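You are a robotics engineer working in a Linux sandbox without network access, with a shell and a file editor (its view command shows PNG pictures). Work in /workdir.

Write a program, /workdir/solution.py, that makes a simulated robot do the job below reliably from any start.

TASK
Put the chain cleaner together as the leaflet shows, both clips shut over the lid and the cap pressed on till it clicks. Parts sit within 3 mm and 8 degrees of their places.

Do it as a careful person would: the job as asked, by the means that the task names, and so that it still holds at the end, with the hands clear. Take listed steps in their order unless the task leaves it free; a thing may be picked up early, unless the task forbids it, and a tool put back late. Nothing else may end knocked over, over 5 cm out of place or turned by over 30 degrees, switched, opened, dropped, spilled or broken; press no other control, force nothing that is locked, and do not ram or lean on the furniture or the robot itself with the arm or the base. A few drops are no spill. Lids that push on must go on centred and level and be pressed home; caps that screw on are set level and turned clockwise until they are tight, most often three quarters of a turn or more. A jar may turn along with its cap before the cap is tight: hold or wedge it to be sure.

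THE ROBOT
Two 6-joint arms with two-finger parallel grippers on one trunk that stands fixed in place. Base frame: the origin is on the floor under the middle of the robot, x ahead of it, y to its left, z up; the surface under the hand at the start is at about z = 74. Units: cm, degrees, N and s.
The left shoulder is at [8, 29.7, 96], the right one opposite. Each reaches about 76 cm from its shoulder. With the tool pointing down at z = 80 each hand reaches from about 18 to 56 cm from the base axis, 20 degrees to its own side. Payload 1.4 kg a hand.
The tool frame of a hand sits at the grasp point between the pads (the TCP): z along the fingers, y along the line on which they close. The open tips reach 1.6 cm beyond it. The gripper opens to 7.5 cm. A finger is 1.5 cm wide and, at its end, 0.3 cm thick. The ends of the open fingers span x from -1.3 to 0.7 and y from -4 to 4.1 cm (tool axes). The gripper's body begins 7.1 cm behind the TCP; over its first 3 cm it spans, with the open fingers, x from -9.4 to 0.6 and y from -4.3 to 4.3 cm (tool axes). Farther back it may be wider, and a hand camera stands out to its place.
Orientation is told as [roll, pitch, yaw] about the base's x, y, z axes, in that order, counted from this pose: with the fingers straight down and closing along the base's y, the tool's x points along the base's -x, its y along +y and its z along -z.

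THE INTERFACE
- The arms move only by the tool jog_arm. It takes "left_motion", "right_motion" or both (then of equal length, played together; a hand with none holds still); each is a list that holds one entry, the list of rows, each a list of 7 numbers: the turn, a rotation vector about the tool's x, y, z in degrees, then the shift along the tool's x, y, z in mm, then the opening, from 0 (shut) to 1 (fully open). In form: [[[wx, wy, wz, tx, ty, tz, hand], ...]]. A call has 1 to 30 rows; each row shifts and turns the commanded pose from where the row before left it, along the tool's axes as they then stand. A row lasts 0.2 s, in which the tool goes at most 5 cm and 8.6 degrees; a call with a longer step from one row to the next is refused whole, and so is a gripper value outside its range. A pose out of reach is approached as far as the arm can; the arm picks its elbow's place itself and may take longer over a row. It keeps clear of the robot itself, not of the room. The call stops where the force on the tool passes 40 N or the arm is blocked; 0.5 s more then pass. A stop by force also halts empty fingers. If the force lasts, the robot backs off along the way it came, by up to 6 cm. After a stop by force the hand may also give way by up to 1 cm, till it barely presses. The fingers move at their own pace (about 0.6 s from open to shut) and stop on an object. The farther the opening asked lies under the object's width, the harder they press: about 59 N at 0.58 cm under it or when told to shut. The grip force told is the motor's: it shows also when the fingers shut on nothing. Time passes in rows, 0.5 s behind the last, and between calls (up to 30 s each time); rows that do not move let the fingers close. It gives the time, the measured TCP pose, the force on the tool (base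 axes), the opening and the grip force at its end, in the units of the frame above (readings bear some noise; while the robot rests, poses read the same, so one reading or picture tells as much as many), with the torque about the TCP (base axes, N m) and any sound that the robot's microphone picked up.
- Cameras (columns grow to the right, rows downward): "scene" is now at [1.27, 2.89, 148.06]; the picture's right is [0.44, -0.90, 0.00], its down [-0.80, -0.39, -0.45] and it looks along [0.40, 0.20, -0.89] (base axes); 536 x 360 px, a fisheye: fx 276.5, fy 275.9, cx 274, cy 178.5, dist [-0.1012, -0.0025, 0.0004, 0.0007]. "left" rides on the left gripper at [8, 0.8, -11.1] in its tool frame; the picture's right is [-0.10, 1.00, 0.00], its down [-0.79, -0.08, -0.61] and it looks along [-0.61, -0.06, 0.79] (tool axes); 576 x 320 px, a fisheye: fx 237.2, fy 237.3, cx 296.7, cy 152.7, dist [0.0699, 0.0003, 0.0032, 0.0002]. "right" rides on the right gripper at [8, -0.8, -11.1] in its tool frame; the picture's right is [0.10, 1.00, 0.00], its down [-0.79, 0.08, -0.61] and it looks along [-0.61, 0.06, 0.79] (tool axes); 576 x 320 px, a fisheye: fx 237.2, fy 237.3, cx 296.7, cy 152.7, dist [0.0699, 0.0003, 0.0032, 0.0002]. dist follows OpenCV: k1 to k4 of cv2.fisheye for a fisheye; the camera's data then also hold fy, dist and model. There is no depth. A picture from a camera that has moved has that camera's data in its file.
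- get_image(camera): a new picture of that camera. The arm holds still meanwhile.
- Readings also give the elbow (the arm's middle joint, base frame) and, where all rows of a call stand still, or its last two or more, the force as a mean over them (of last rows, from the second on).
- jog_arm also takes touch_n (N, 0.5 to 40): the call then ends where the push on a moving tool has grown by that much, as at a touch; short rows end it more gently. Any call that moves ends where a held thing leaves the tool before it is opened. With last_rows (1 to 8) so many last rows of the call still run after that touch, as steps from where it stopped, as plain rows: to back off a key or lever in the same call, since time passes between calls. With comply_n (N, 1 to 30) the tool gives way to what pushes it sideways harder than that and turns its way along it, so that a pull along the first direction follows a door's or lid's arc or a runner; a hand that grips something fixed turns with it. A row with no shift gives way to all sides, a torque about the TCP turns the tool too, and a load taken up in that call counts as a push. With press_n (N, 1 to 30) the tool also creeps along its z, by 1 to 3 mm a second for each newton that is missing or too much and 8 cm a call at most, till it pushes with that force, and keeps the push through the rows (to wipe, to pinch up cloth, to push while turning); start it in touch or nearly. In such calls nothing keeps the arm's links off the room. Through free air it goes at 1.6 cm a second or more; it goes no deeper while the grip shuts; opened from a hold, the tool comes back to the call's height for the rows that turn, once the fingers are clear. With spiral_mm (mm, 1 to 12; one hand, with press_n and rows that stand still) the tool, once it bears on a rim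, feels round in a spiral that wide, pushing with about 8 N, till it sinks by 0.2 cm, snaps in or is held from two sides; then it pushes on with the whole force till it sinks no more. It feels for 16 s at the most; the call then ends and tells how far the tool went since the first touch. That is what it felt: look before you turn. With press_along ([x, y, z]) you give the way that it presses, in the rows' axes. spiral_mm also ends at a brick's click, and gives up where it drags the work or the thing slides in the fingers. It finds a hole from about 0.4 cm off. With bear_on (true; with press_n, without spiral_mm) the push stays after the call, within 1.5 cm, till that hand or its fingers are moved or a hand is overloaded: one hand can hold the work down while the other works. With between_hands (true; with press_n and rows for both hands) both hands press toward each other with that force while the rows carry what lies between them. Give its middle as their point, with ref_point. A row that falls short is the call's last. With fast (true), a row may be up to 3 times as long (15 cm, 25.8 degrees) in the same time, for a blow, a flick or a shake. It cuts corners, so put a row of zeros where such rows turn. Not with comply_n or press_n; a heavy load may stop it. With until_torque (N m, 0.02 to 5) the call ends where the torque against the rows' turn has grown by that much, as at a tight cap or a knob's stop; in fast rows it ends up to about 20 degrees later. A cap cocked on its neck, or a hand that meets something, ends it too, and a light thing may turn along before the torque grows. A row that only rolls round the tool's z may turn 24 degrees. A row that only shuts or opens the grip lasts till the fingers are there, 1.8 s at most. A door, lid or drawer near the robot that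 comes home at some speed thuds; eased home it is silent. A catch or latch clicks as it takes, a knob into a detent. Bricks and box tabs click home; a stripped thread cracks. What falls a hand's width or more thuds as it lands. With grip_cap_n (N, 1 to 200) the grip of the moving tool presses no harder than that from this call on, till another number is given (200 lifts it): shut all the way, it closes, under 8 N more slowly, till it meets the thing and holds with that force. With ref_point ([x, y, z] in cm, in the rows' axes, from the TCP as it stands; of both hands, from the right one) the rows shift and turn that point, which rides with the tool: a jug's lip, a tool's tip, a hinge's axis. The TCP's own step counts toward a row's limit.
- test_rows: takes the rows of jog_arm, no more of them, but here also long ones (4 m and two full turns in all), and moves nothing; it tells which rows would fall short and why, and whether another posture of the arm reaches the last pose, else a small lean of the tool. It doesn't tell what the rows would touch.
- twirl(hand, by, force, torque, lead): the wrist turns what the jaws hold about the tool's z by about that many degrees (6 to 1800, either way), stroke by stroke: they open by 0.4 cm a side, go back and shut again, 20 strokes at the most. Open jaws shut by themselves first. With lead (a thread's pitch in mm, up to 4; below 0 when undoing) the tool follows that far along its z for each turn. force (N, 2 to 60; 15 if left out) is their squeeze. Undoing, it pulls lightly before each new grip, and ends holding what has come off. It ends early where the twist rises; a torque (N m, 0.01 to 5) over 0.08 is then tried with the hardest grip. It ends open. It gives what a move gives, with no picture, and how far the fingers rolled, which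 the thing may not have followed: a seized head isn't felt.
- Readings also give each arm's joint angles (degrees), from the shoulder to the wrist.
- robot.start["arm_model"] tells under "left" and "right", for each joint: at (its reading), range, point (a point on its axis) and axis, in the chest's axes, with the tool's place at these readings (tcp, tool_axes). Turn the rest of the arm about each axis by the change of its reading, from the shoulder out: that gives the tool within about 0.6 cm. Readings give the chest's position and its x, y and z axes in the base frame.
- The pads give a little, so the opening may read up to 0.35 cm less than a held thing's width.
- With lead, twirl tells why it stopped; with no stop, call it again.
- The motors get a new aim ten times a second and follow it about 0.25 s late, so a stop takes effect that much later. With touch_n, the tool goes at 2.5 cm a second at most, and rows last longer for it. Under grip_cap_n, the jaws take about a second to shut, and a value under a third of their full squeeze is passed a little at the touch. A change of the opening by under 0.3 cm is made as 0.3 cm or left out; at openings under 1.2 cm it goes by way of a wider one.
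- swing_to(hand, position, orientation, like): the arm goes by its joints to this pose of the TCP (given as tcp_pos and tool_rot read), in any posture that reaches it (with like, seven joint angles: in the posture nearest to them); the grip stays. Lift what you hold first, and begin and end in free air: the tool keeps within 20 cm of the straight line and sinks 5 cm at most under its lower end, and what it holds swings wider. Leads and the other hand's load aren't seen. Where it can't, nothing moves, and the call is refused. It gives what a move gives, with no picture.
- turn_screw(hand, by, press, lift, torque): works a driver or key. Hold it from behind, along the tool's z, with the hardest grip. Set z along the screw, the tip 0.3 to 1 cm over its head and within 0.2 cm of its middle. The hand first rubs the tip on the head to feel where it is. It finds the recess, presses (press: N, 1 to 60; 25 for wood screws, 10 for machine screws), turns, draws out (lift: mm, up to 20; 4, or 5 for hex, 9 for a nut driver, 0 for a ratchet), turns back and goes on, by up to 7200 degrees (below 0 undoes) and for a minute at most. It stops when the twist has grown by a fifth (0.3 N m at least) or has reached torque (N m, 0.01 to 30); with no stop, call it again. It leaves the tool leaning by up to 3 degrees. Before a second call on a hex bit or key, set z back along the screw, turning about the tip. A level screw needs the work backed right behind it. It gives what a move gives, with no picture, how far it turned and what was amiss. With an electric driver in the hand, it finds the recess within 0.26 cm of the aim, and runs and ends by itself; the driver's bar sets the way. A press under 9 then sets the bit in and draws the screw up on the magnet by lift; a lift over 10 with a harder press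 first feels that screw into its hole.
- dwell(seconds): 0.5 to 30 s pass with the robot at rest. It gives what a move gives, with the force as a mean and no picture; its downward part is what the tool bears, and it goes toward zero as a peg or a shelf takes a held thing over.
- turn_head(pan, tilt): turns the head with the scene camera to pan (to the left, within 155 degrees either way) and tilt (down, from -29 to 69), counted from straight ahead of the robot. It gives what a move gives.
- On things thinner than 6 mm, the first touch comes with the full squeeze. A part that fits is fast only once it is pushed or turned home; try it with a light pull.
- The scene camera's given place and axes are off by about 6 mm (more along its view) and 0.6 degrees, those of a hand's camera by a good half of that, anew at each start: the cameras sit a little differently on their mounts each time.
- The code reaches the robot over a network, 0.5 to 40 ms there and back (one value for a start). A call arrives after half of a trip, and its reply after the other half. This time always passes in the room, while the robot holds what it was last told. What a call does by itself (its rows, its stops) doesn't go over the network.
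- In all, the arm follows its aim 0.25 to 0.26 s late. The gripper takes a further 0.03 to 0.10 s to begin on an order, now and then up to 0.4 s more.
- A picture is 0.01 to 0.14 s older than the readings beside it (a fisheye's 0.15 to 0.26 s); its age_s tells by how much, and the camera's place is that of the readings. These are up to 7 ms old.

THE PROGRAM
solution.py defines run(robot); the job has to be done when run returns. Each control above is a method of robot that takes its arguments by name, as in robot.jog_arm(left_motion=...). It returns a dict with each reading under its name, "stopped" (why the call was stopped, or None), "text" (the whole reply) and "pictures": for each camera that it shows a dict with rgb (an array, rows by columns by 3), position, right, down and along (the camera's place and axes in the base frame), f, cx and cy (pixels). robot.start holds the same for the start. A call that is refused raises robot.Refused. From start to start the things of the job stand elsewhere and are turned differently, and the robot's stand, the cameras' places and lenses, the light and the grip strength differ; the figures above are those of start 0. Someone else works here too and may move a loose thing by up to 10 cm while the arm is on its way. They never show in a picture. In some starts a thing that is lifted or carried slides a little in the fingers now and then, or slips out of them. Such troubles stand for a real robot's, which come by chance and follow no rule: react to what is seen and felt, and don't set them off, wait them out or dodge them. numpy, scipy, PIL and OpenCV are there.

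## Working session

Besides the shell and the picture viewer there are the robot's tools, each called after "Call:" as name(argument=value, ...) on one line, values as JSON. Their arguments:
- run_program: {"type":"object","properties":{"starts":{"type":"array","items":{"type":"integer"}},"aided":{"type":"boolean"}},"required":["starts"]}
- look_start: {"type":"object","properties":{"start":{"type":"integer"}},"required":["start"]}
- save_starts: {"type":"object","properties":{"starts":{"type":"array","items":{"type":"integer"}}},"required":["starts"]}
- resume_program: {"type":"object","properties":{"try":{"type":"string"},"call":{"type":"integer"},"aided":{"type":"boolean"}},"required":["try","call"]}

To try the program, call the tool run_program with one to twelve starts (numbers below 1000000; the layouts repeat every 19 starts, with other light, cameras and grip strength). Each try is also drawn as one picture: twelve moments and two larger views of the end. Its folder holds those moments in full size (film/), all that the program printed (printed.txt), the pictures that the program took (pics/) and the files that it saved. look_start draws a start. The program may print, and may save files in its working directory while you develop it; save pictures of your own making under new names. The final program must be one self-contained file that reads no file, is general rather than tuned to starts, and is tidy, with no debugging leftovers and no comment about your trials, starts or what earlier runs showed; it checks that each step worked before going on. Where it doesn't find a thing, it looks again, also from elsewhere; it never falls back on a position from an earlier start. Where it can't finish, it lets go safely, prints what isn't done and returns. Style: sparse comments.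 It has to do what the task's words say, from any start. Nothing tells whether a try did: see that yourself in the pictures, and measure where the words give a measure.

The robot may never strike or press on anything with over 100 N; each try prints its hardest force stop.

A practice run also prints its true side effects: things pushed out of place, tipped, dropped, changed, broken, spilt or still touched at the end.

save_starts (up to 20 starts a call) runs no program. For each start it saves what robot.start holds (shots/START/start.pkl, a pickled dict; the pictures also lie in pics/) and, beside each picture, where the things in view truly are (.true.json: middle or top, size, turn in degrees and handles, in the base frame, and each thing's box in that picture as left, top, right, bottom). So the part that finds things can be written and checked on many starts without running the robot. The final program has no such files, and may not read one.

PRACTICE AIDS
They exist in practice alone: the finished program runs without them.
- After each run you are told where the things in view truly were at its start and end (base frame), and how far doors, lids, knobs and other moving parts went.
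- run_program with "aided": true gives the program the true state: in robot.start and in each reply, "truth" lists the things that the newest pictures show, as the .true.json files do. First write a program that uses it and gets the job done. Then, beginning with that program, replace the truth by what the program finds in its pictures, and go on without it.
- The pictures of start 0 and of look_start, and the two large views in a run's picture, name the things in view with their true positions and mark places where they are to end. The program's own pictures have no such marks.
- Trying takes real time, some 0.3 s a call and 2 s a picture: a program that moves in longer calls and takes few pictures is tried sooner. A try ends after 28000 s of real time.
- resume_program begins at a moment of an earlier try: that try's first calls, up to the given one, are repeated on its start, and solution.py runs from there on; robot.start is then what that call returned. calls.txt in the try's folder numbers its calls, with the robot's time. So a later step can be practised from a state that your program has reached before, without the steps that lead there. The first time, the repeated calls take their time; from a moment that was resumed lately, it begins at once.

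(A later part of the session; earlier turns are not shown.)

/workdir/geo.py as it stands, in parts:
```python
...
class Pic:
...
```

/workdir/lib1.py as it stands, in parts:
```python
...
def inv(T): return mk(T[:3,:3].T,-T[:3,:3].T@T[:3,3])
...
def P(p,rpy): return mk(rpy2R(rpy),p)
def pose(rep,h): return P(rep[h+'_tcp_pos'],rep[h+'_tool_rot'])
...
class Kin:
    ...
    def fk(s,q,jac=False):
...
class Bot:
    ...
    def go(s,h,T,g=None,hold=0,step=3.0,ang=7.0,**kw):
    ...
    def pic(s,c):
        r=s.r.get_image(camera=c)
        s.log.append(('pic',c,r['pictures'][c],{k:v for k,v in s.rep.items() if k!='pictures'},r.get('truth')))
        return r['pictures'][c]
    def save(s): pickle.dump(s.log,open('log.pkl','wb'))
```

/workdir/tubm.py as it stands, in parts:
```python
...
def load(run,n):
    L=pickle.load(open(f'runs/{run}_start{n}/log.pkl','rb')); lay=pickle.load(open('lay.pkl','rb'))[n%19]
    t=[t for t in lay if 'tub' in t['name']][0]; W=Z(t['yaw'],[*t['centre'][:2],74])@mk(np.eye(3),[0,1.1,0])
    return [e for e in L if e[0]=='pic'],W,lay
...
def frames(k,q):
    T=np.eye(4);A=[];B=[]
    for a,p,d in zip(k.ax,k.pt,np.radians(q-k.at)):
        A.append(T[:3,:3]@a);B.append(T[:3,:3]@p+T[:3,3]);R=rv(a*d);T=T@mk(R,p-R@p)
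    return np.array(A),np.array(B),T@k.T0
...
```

View /workdir/tmp/m.png

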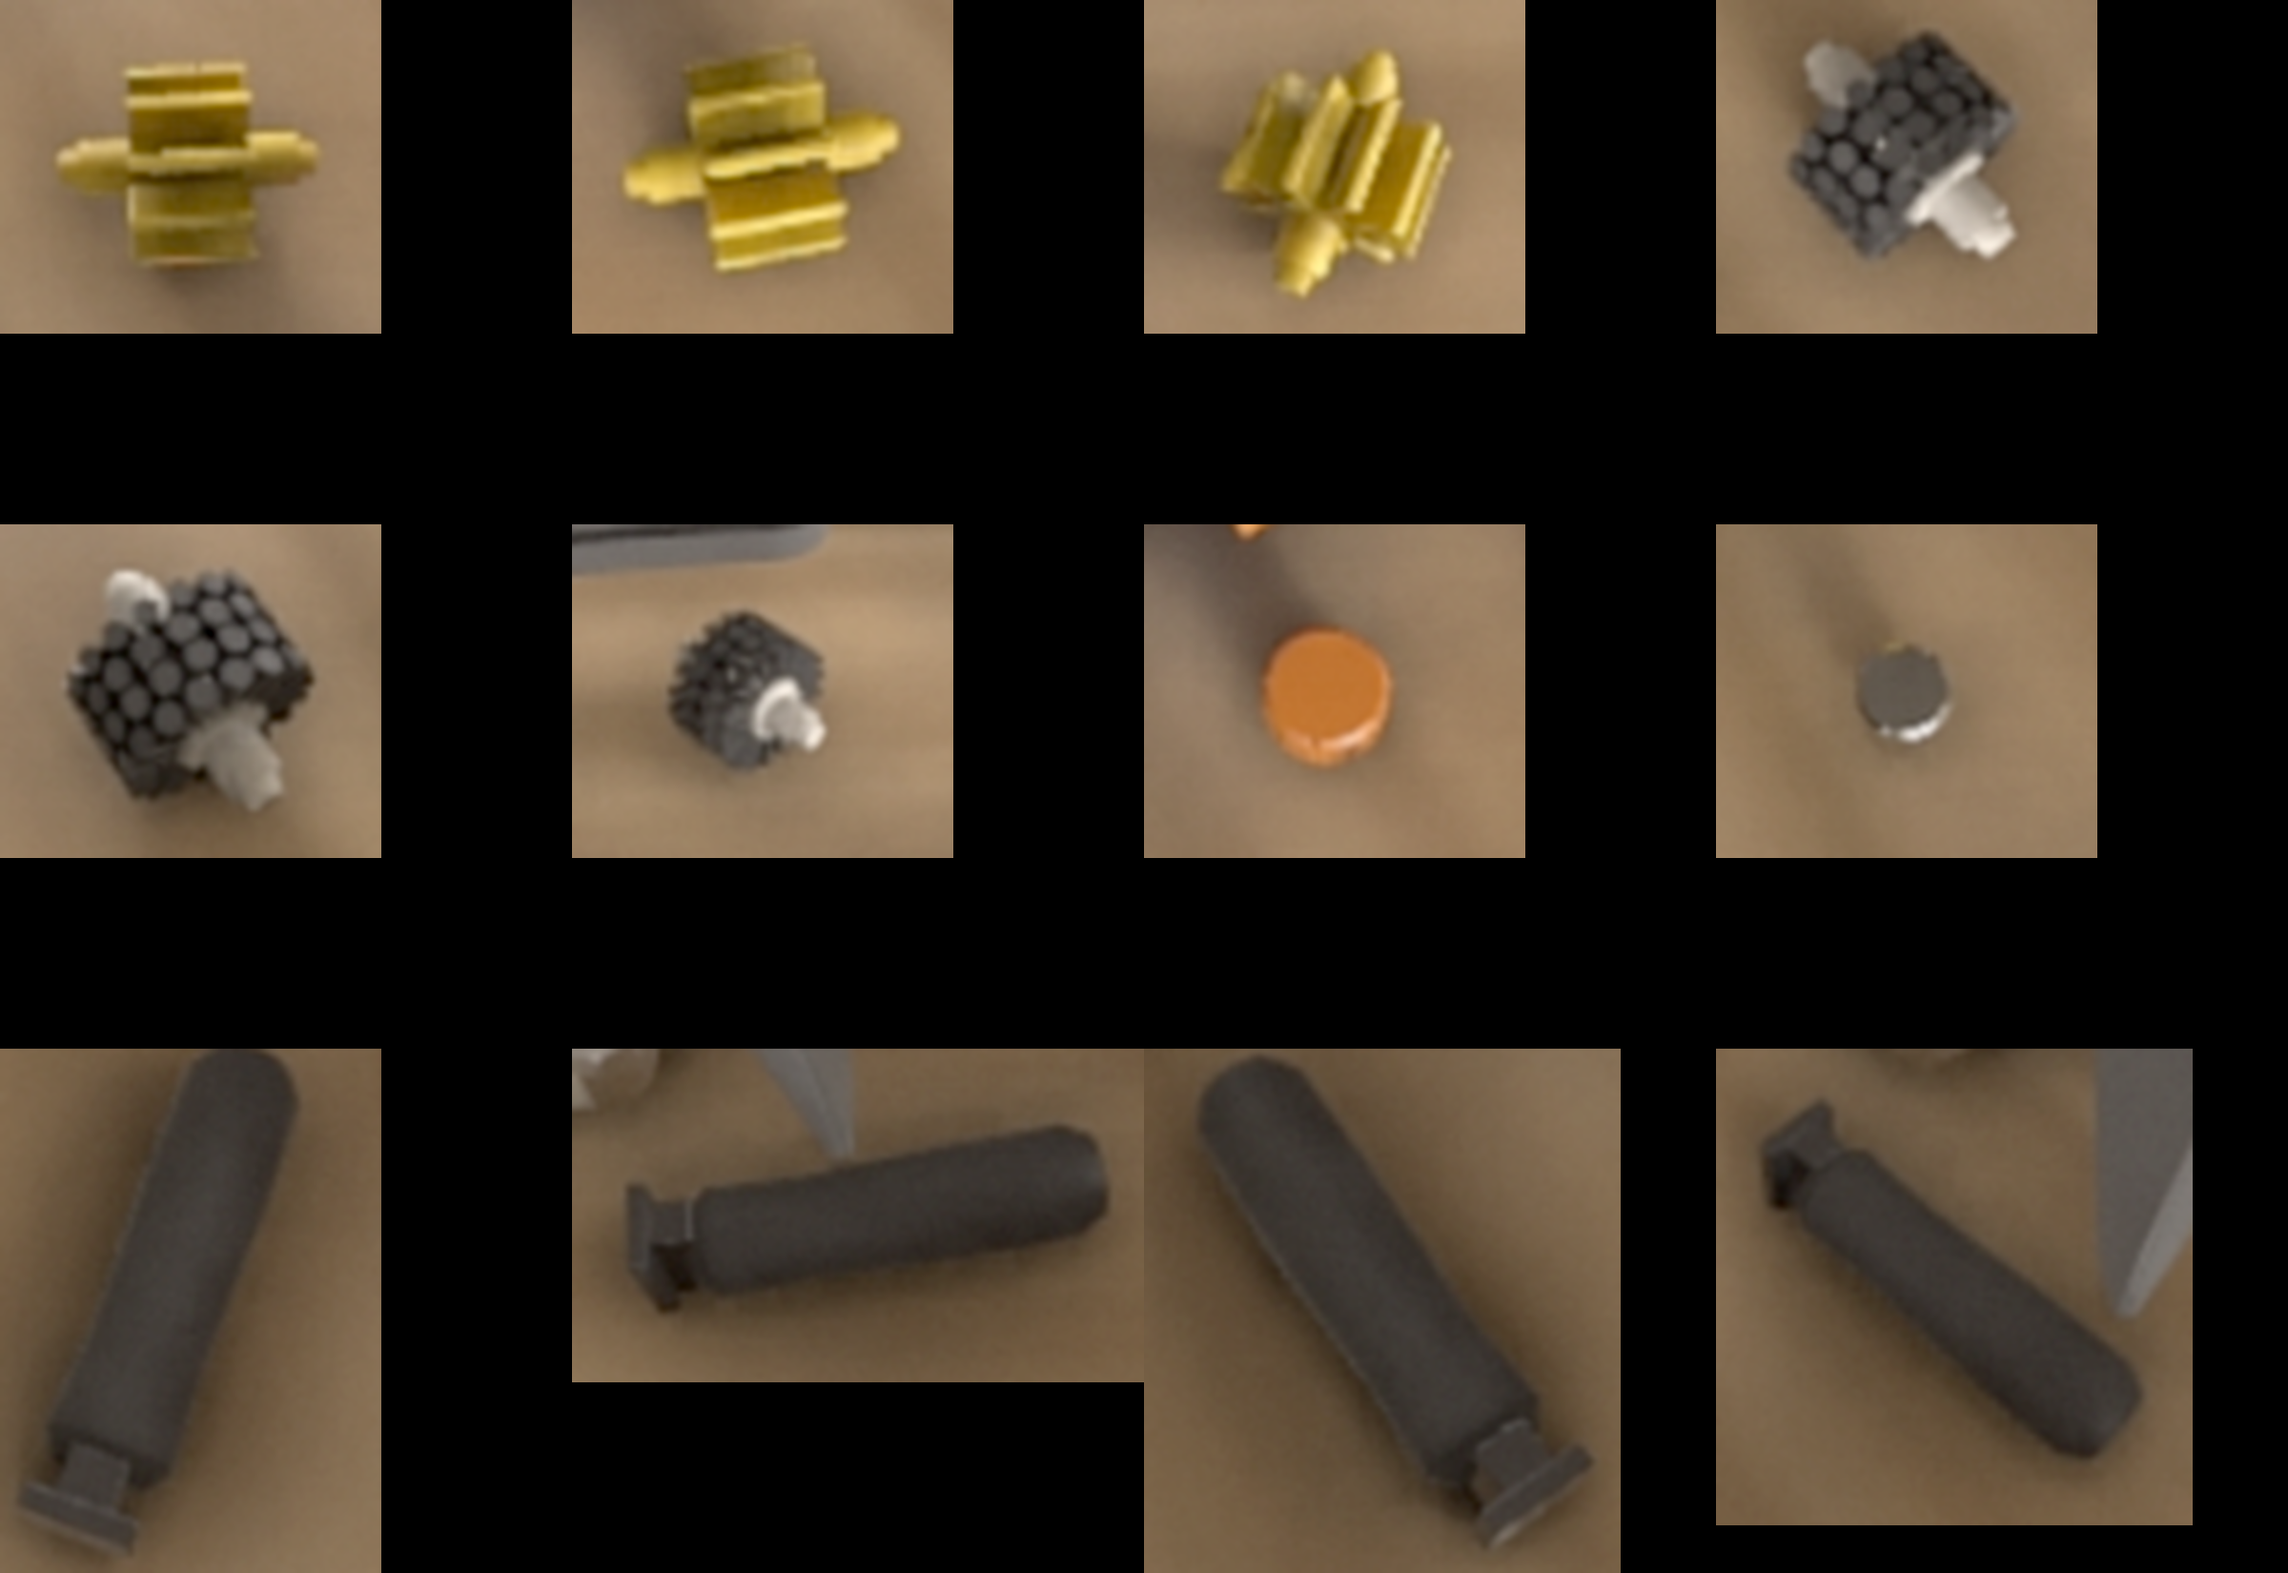

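```bash
cd /workdir && python3 -c "
from geo import *
s=pickle.load(open('shots/0/start.pkl','rb'))
print(s.keys())
for h in ('left','right'):
  k=Kin(s,h); print(h,k.at,k.rng.tolist())
  from tubm import frames
  A,B,T=frames(k,np.array([0,0,90,0,90,0.])); print(A,B,T,sep='\n')
  print(inv(pose(s,h))@Pic(s['pictures'][h]).T)
for n in range(0,19,3):
  s=pickle.load(open(f'shots/{n}/start.pkl','rb')); k=Kin(s,'left'); A,B,T=frames(k,np.array([0,0,90,0,90,0.])); print(n,B[0],T[:3,3],s['chest position'],s['chest axes'][0],(inv(pose(s,'left'))@Pic(s['pictures']['left']).T)[:3,3])
"
python3 -c "
import pickle,numpy as np,cv2
lay=pickle.load(open('/workdir/lay.pkl','rb'))
ims=[]
for n in range(19):
  im=np.full((330,400,3),255,np.uint8); S=3.3
  f=lambda x,y:(int(200-y*S+30),int(320-x*S))
  for y in (30,-30): cv2.circle(im,f(6,y),int(48*S),(220,220,220),1)
  cv2.drawMarker(im,f(35,10),(0,0,255))
  for t in lay[n]:
    c=t['centre'];s=t['size'];a=np.radians(t.get('yaw',0));R=np.array([[np.cos(a),-np.sin(a)],[np.sin(a),np.cos(a)]])
    p=np.array([[1,1],[1,-1],[-1,-1],[-1,1]])*np.array(s[:2])/2@R.T+c[:2]
    col=(170,170,170)
    for k,v in dict(tub=(200,60,0),magnet=(255,0,255),sponge=(0,200,255),brush=(0,0,0),paddle=(0,160,160),lid=(255,200,100),handle=(60,60,60),cap=(0,100,255)).items():
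      if k in t['name'] and any(w in t['name'] for w in ('cleaner','magnet','sponge','wheel','black handle','filler')): col=v
    cv2.fillPoly(im,[np.array([f(*q) for q in p])],col)
  cv2.putText(im,str(n),(5,20),0,0.7,(0,0,0),2); cv2.rectangle(im,(0,0),(399,329),(0,0,0)); ims.append(im)
ims.append(ims[0]*0)
cv2.imwrite('/workdir/tmp/m.png',np.vstack([np.hstack(ims[i:i+5]) for i in range(0,20,5)]))
"
```

```text
dict_keys(['stopped', 'text', 'time', 'left_tcp_pos', 'left_tool_rot', 'left_ft_force', 'left_torque', 'left_gripper_width', 'left_grasp_force', 'left_joint angles', 'left_elbow', 'right_tcp_pos', 'right_tool_rot', 'right_ft_force', 'right_torque', 'right_gripper_width', 'right_grasp_force', 'right_joint angles', 'right_elbow', 'chest position', 'chest axes', 'head pan, tilt', 'pictures', 'arm_model'])
left [10.    5.74 89.39 84.02 89.97  9.68] [[-148.0, 173.0], [-88.0, 118.0], [2.0, 175.0], [-88.0, 88.0], [2.0, 178.0], [-118.0, 118.0]]
[[ 0.  0. -1.]
 [ 0.  1.  0.]
 [ 0.  1. -0.]
 [ 0.  1. -0.]
 [ 0.  0.  1.]
 [-1.  0.  0.]]
[[  6.     30.02   91.91 ]
 [  8.001  30.017  96.   ]
 [  8.001  30.016 122.402]
 [ 32.501  30.017 128.397]
 [ 39.901  30.022 132.349]
 [ 43.433  30.016 128.398]]
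[[ -0.      0.      1.     56.53 ]
 [ -0.      1.     -0.     30.021]
 [ -1.     -0.     -0.    123.997]
 [  0.      0.      0.      1.   ]]
[[ -0.097  -0.788  -0.608   7.971]
 [  0.995  -0.076  -0.06    0.819]
 [  0.001  -0.611   0.792 -11.025]
 [  0.      0.      0.      1.   ]]
right [46.38 20.78 82.9  75.33 88.72 45.58] [[-148.0, 173.0], [-88.0, 118.0], [2.0, 175.0], [-88.0, 88.0], [2.0, 178.0], [-118.0, 118.0]]
[[ 0.  0.  1.]
 [-0.  1.  0.]
 [-0.  1.  0.]
 [-0.  1.  0.]
 [-0.  0. -1.]
 [ 1. -0. -0.]]
[[  6.    -29.98   91.91 ]
 [  8.002 -29.979  96.   ]
 [  8.001 -29.978 122.397]
 [ 32.499 -29.978 128.401]
 [ 39.898 -29.977 132.348]
 [ 43.432 -29.983 128.405]]
[[ -0.     -0.      1.     56.533]
 [ -0.      1.      0.    -29.985]
 [ -1.     -0.     -0.    123.999]
 [  0.      0.      0.      1.   ]]
[[  0.099  -0.789  -0.607   8.134]
 [  0.995   0.079   0.059  -0.709]
 [  0.001  -0.61    0.793 -11.056]
 [  0.      0.      0.      1.   ]]
0 [ 6.   30.02 91.91] [ 56.53   30.021 123.997] [-0.0, 0.02, 96.0] [1.0, -0.0004, 0.0] [  7.971   0.819 -11.025]
3 [ 6.   29.99 91.9 ] [ 56.527  29.992 124.002] [0.0, -0.01, 95.99] [1.0, -0.0004, 0.0] [  8.001   0.851 -11.039]
6 [ 6.   29.99 91.92] [ 56.528  29.996 124.01 ] [0.0, -0.01, 96.01] [1.0, -0.0004, 0.0] [  7.968   0.822 -11.011]
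9 [ 5.99 30.01 91.91] [ 56.524  30.002 123.996] [-0.01, 0.01, 96.0] [1.0, -0.0004, 0.0] [  7.985   0.816 -10.999]
12 [ 6.   30.01 91.91] [ 56.528  30.002 124.001] [-0.0, 0.01, 96.0] [1.0, -0.0004, 0.0] [  7.979   0.819 -11.026]
15 [ 6.01 30.   91.9 ] [ 56.542  29.995 123.985] [0.01, 0.0, 95.99] [1.0, -0.0004, 0.0] [  7.979   0.823 -11.033]
18 [ 5.98 30.   91.9 ] [ 56.514  30.005 123.98 ] [-0.02, 0.0, 95.99] [1.0, -0.0004, 0.0] [  7.968   0.838 -11.017]Traceback (most recent call last):
  File "<string>", line 11, in <module>
    c=t['centre'];s=t['size'];a=np.radians(t.get('yaw',0));R=np.array([[np.cos(a),-np.sin(a)],[np.sin(a),np.cos(a)]])
                    ~^^^^^^^^
KeyError: 'size'
```

View /workdir/tmp/m.png

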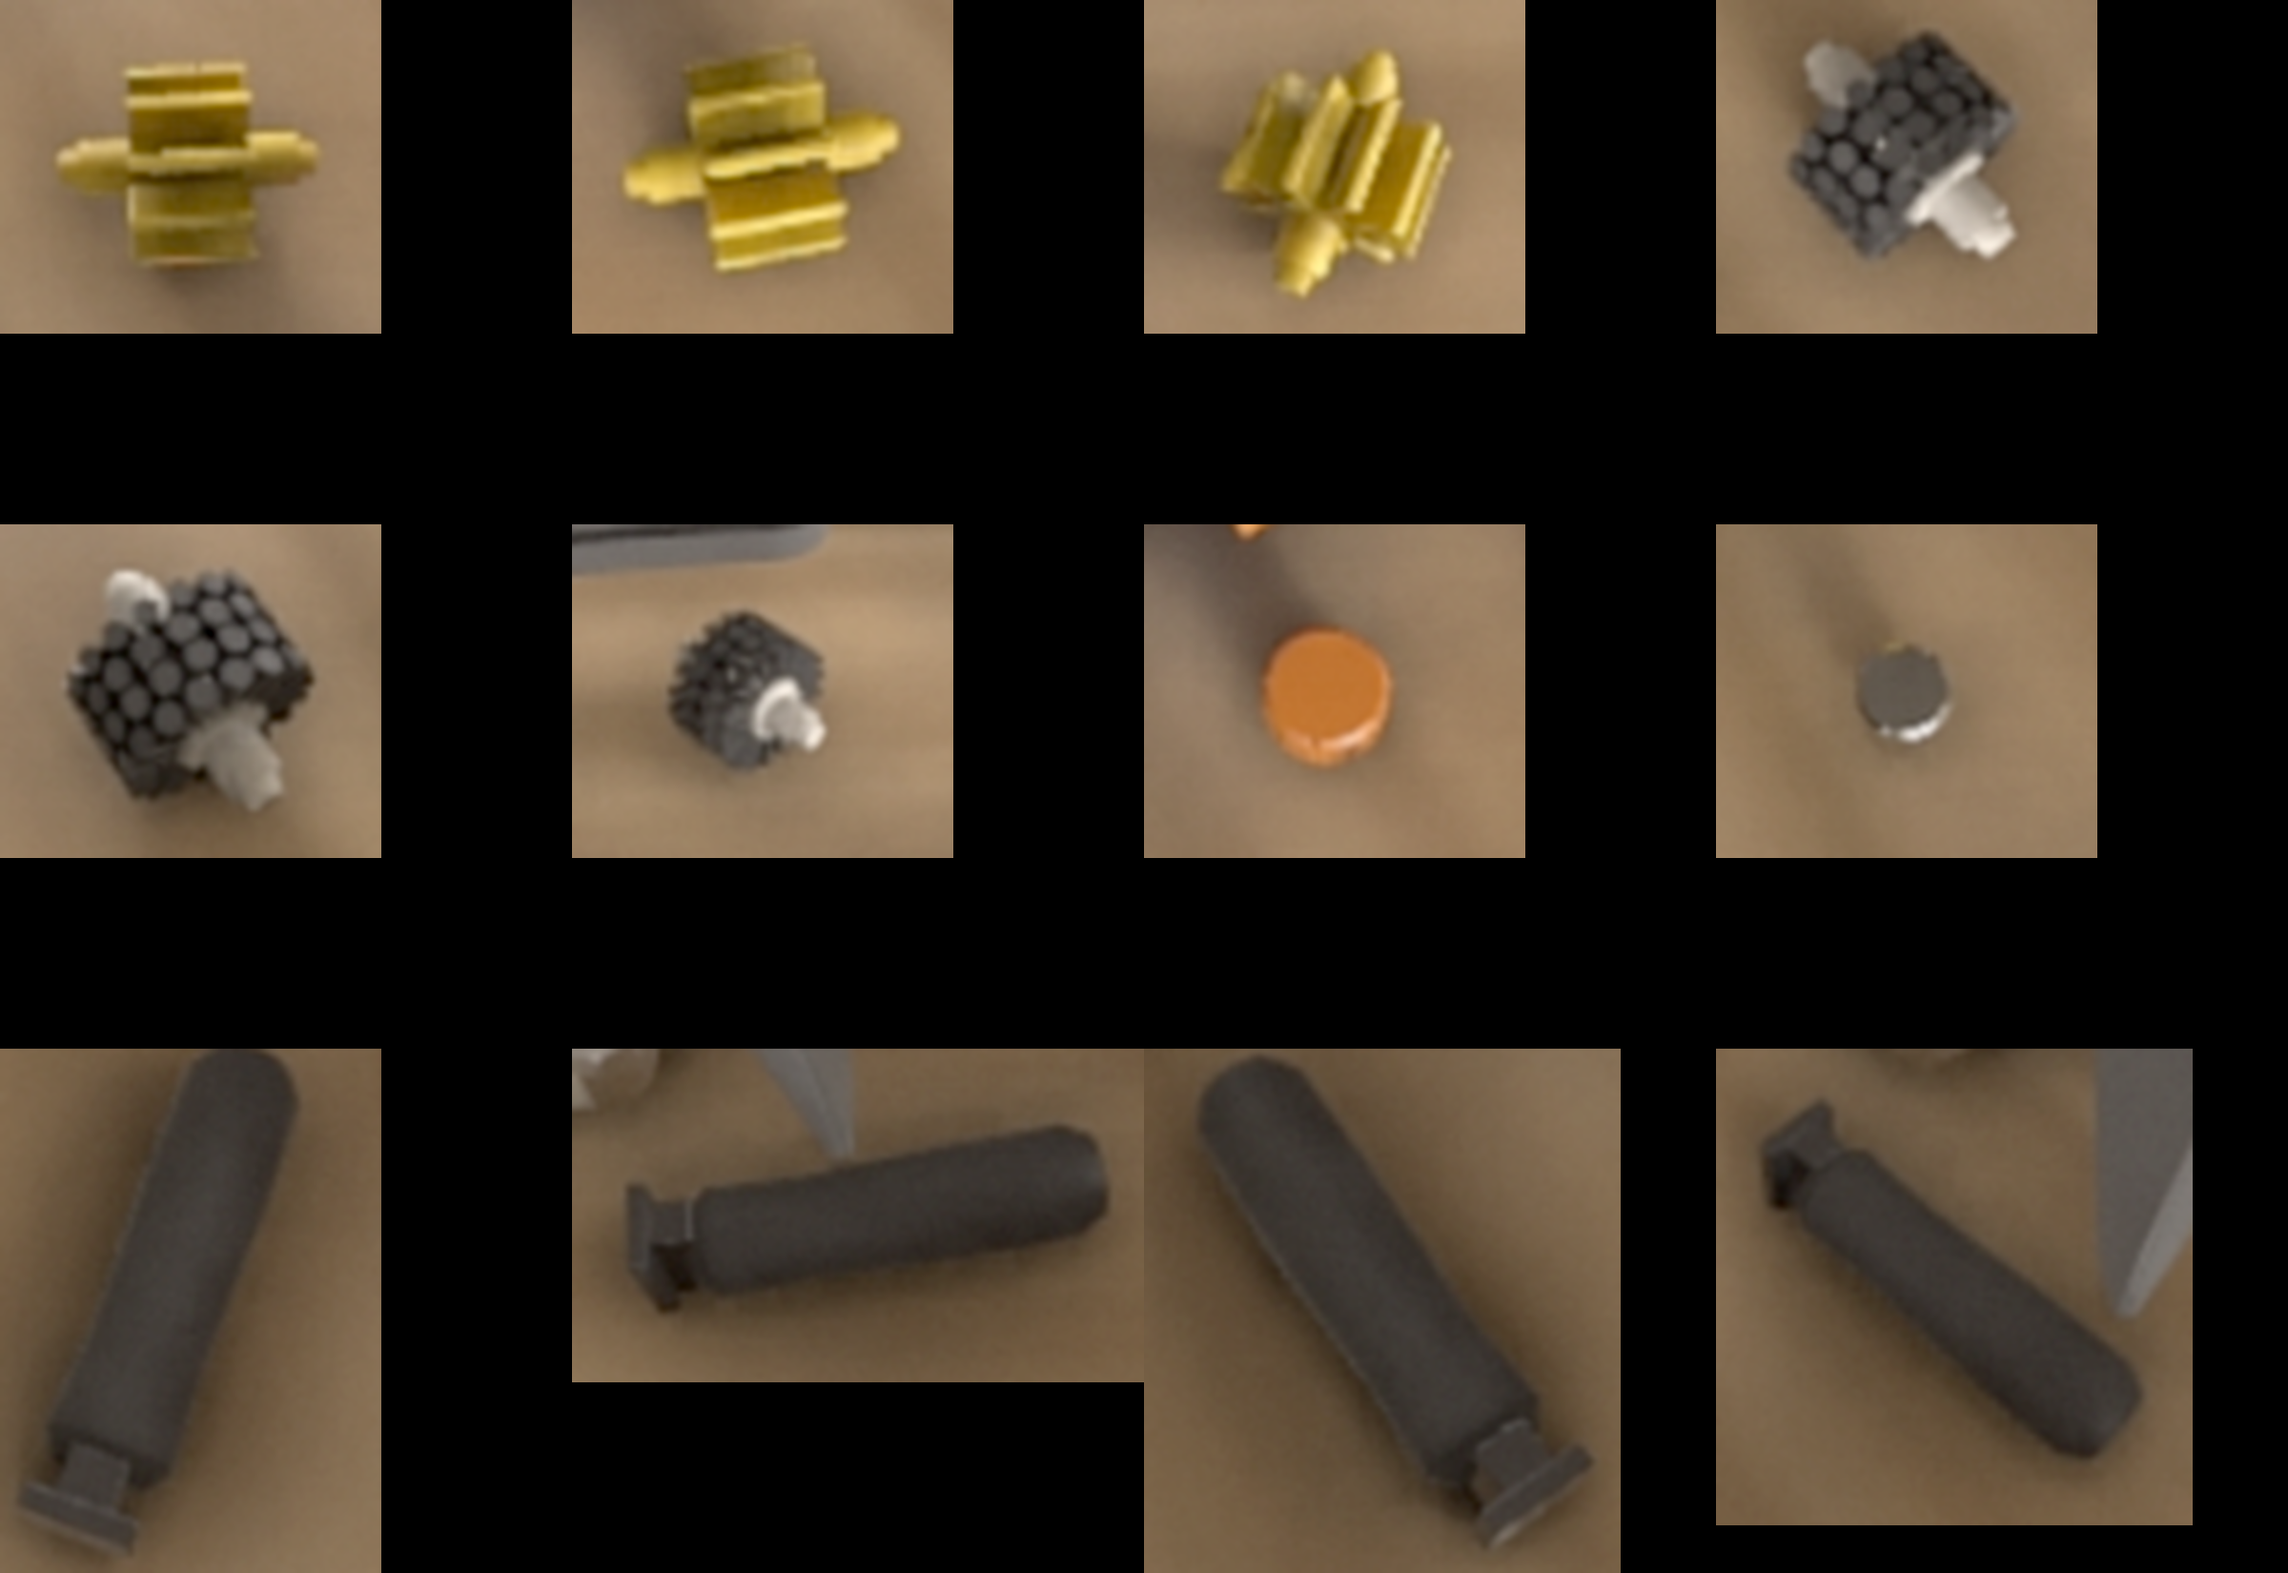

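```bash
cd /workdir && cat > plotlay.py <<'E'
import pickle,numpy as np,cv2
lay=pickle.load(open('/workdir/lay.pkl','rb'))
ims=[]
for n in range(19):
  im=np.full((270,320,3),255,np.uint8); S=2.8
  f=lambda x,y:(int(160-y*S+25),int(270-x*S))
  for y in (30,-30): cv2.circle(im,f(6,y),int(48*S),(220,220,220),1)
  cv2.drawMarker(im,f(35,10),(0,0,255),markerSize=8)
  for t in lay[n]:
    if 'size' not in t: continue
    c=t['centre'];s=t['size'];a=np.radians(t.get('yaw',0));R=np.array([[np.cos(a),-np.sin(a)],[np.sin(a),np.cos(a)]])
    p=np.array([[1,1],[1,-1],[-1,-1],[-1,1]])*np.array(s[:2])/2@R.T+c[:2]
    col=(170,170,170)
    for k,v in dict(tub=(200,60,0),magnet=(255,0,255),sponge=(0,200,255),brush=(0,0,0),paddle=(0,160,160),lid=(255,200,100),handle=(60,60,60),cap=(0,100,255)).items():
      if k in t['name'] and any(w in t['name'] for w in ('cleaner','magnet','sponge','wheel','black handle','filler')): col=v
    cv2.fillPoly(im,[np.array([f(*q) for q in p])],col)
  cv2.putText(im,str(n),(5,20),0,0.7,(0,0,0),2); cv2.rectangle(im,(0,0),(319,269),(0,0,0)); ims.append(im)
ims.append(ims[0]*0)
cv2.imwrite('/workdir/tmp/lay.png',np.vstack([np.hstack(ims[i:i+5]) for i in range(0,20,5)]))
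E
python3 plotlay.py
cat > exp.py <<'E'
def run(robot):
    b=Bot(robot)
    for h in ('left','right'):
        b.go(h,b.kin[h].fk(np.array([-10,-5,100,85,90,0.])),hold=1)
    b.go('left',P([38,22,100],[0,0,0]),hold=1)
    b.go('right',P([38,-8,100],[0,0,0]),hold=1)
    for g in (1,0.75,0.5,0.25,0):
        for h in ('left','right'):
            b.go(h,b.cmd[h],g=g,hold=4); b.pic(h)
    b.go('left',b.cmd['left'],g=0.5)
    b.go('right',P([42,-6,92],[0,0,0]),g=1)
    b.go('right',P([42,-6,92],[0,-20,35]),hold=1)
    for yaw in (-100,-60,-30,0,30,60,90):
        b.go('left',P([42,16,92],[0,0,yaw]),hold=2); b.pic('right')
    b.go('right',b.kin['right'].fk(np.array([-10,-5,100,85,90,0.])))
    T=P([38,12,86],[0,0,0])
    b.go('left',T,hold=1)
    for step in (0.3,0.15,0.6):
      for dz,dx,dy in ((0,0,0),(0,0,0),(0,0,0),(-.2,0,0),(-.4,0,0),(-.6,0,0),(-.8,0,0),(-1,0,0),(0,0.1,0),(0,0.2,0),(0,0.3,0),(0,0,.1),(0,0,.2),(0,0,0)):
        A=T.copy();A[:3,3]+=[dx,dy,dz]
        U=A.copy();U[2,3]+=3.6
        b.go('left',U); b.go('left',A,step=step)
        print(step,dz,dx,dy,np.round(np.array(b.rep['left_tcp_pos'])-A[:3,3],2),b.rep['left_tool_rot'],b.rep['left_joint angles'])
    b.save()
E
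cat lib1.py exp.py > solution.py
```

```text
(no output)
```

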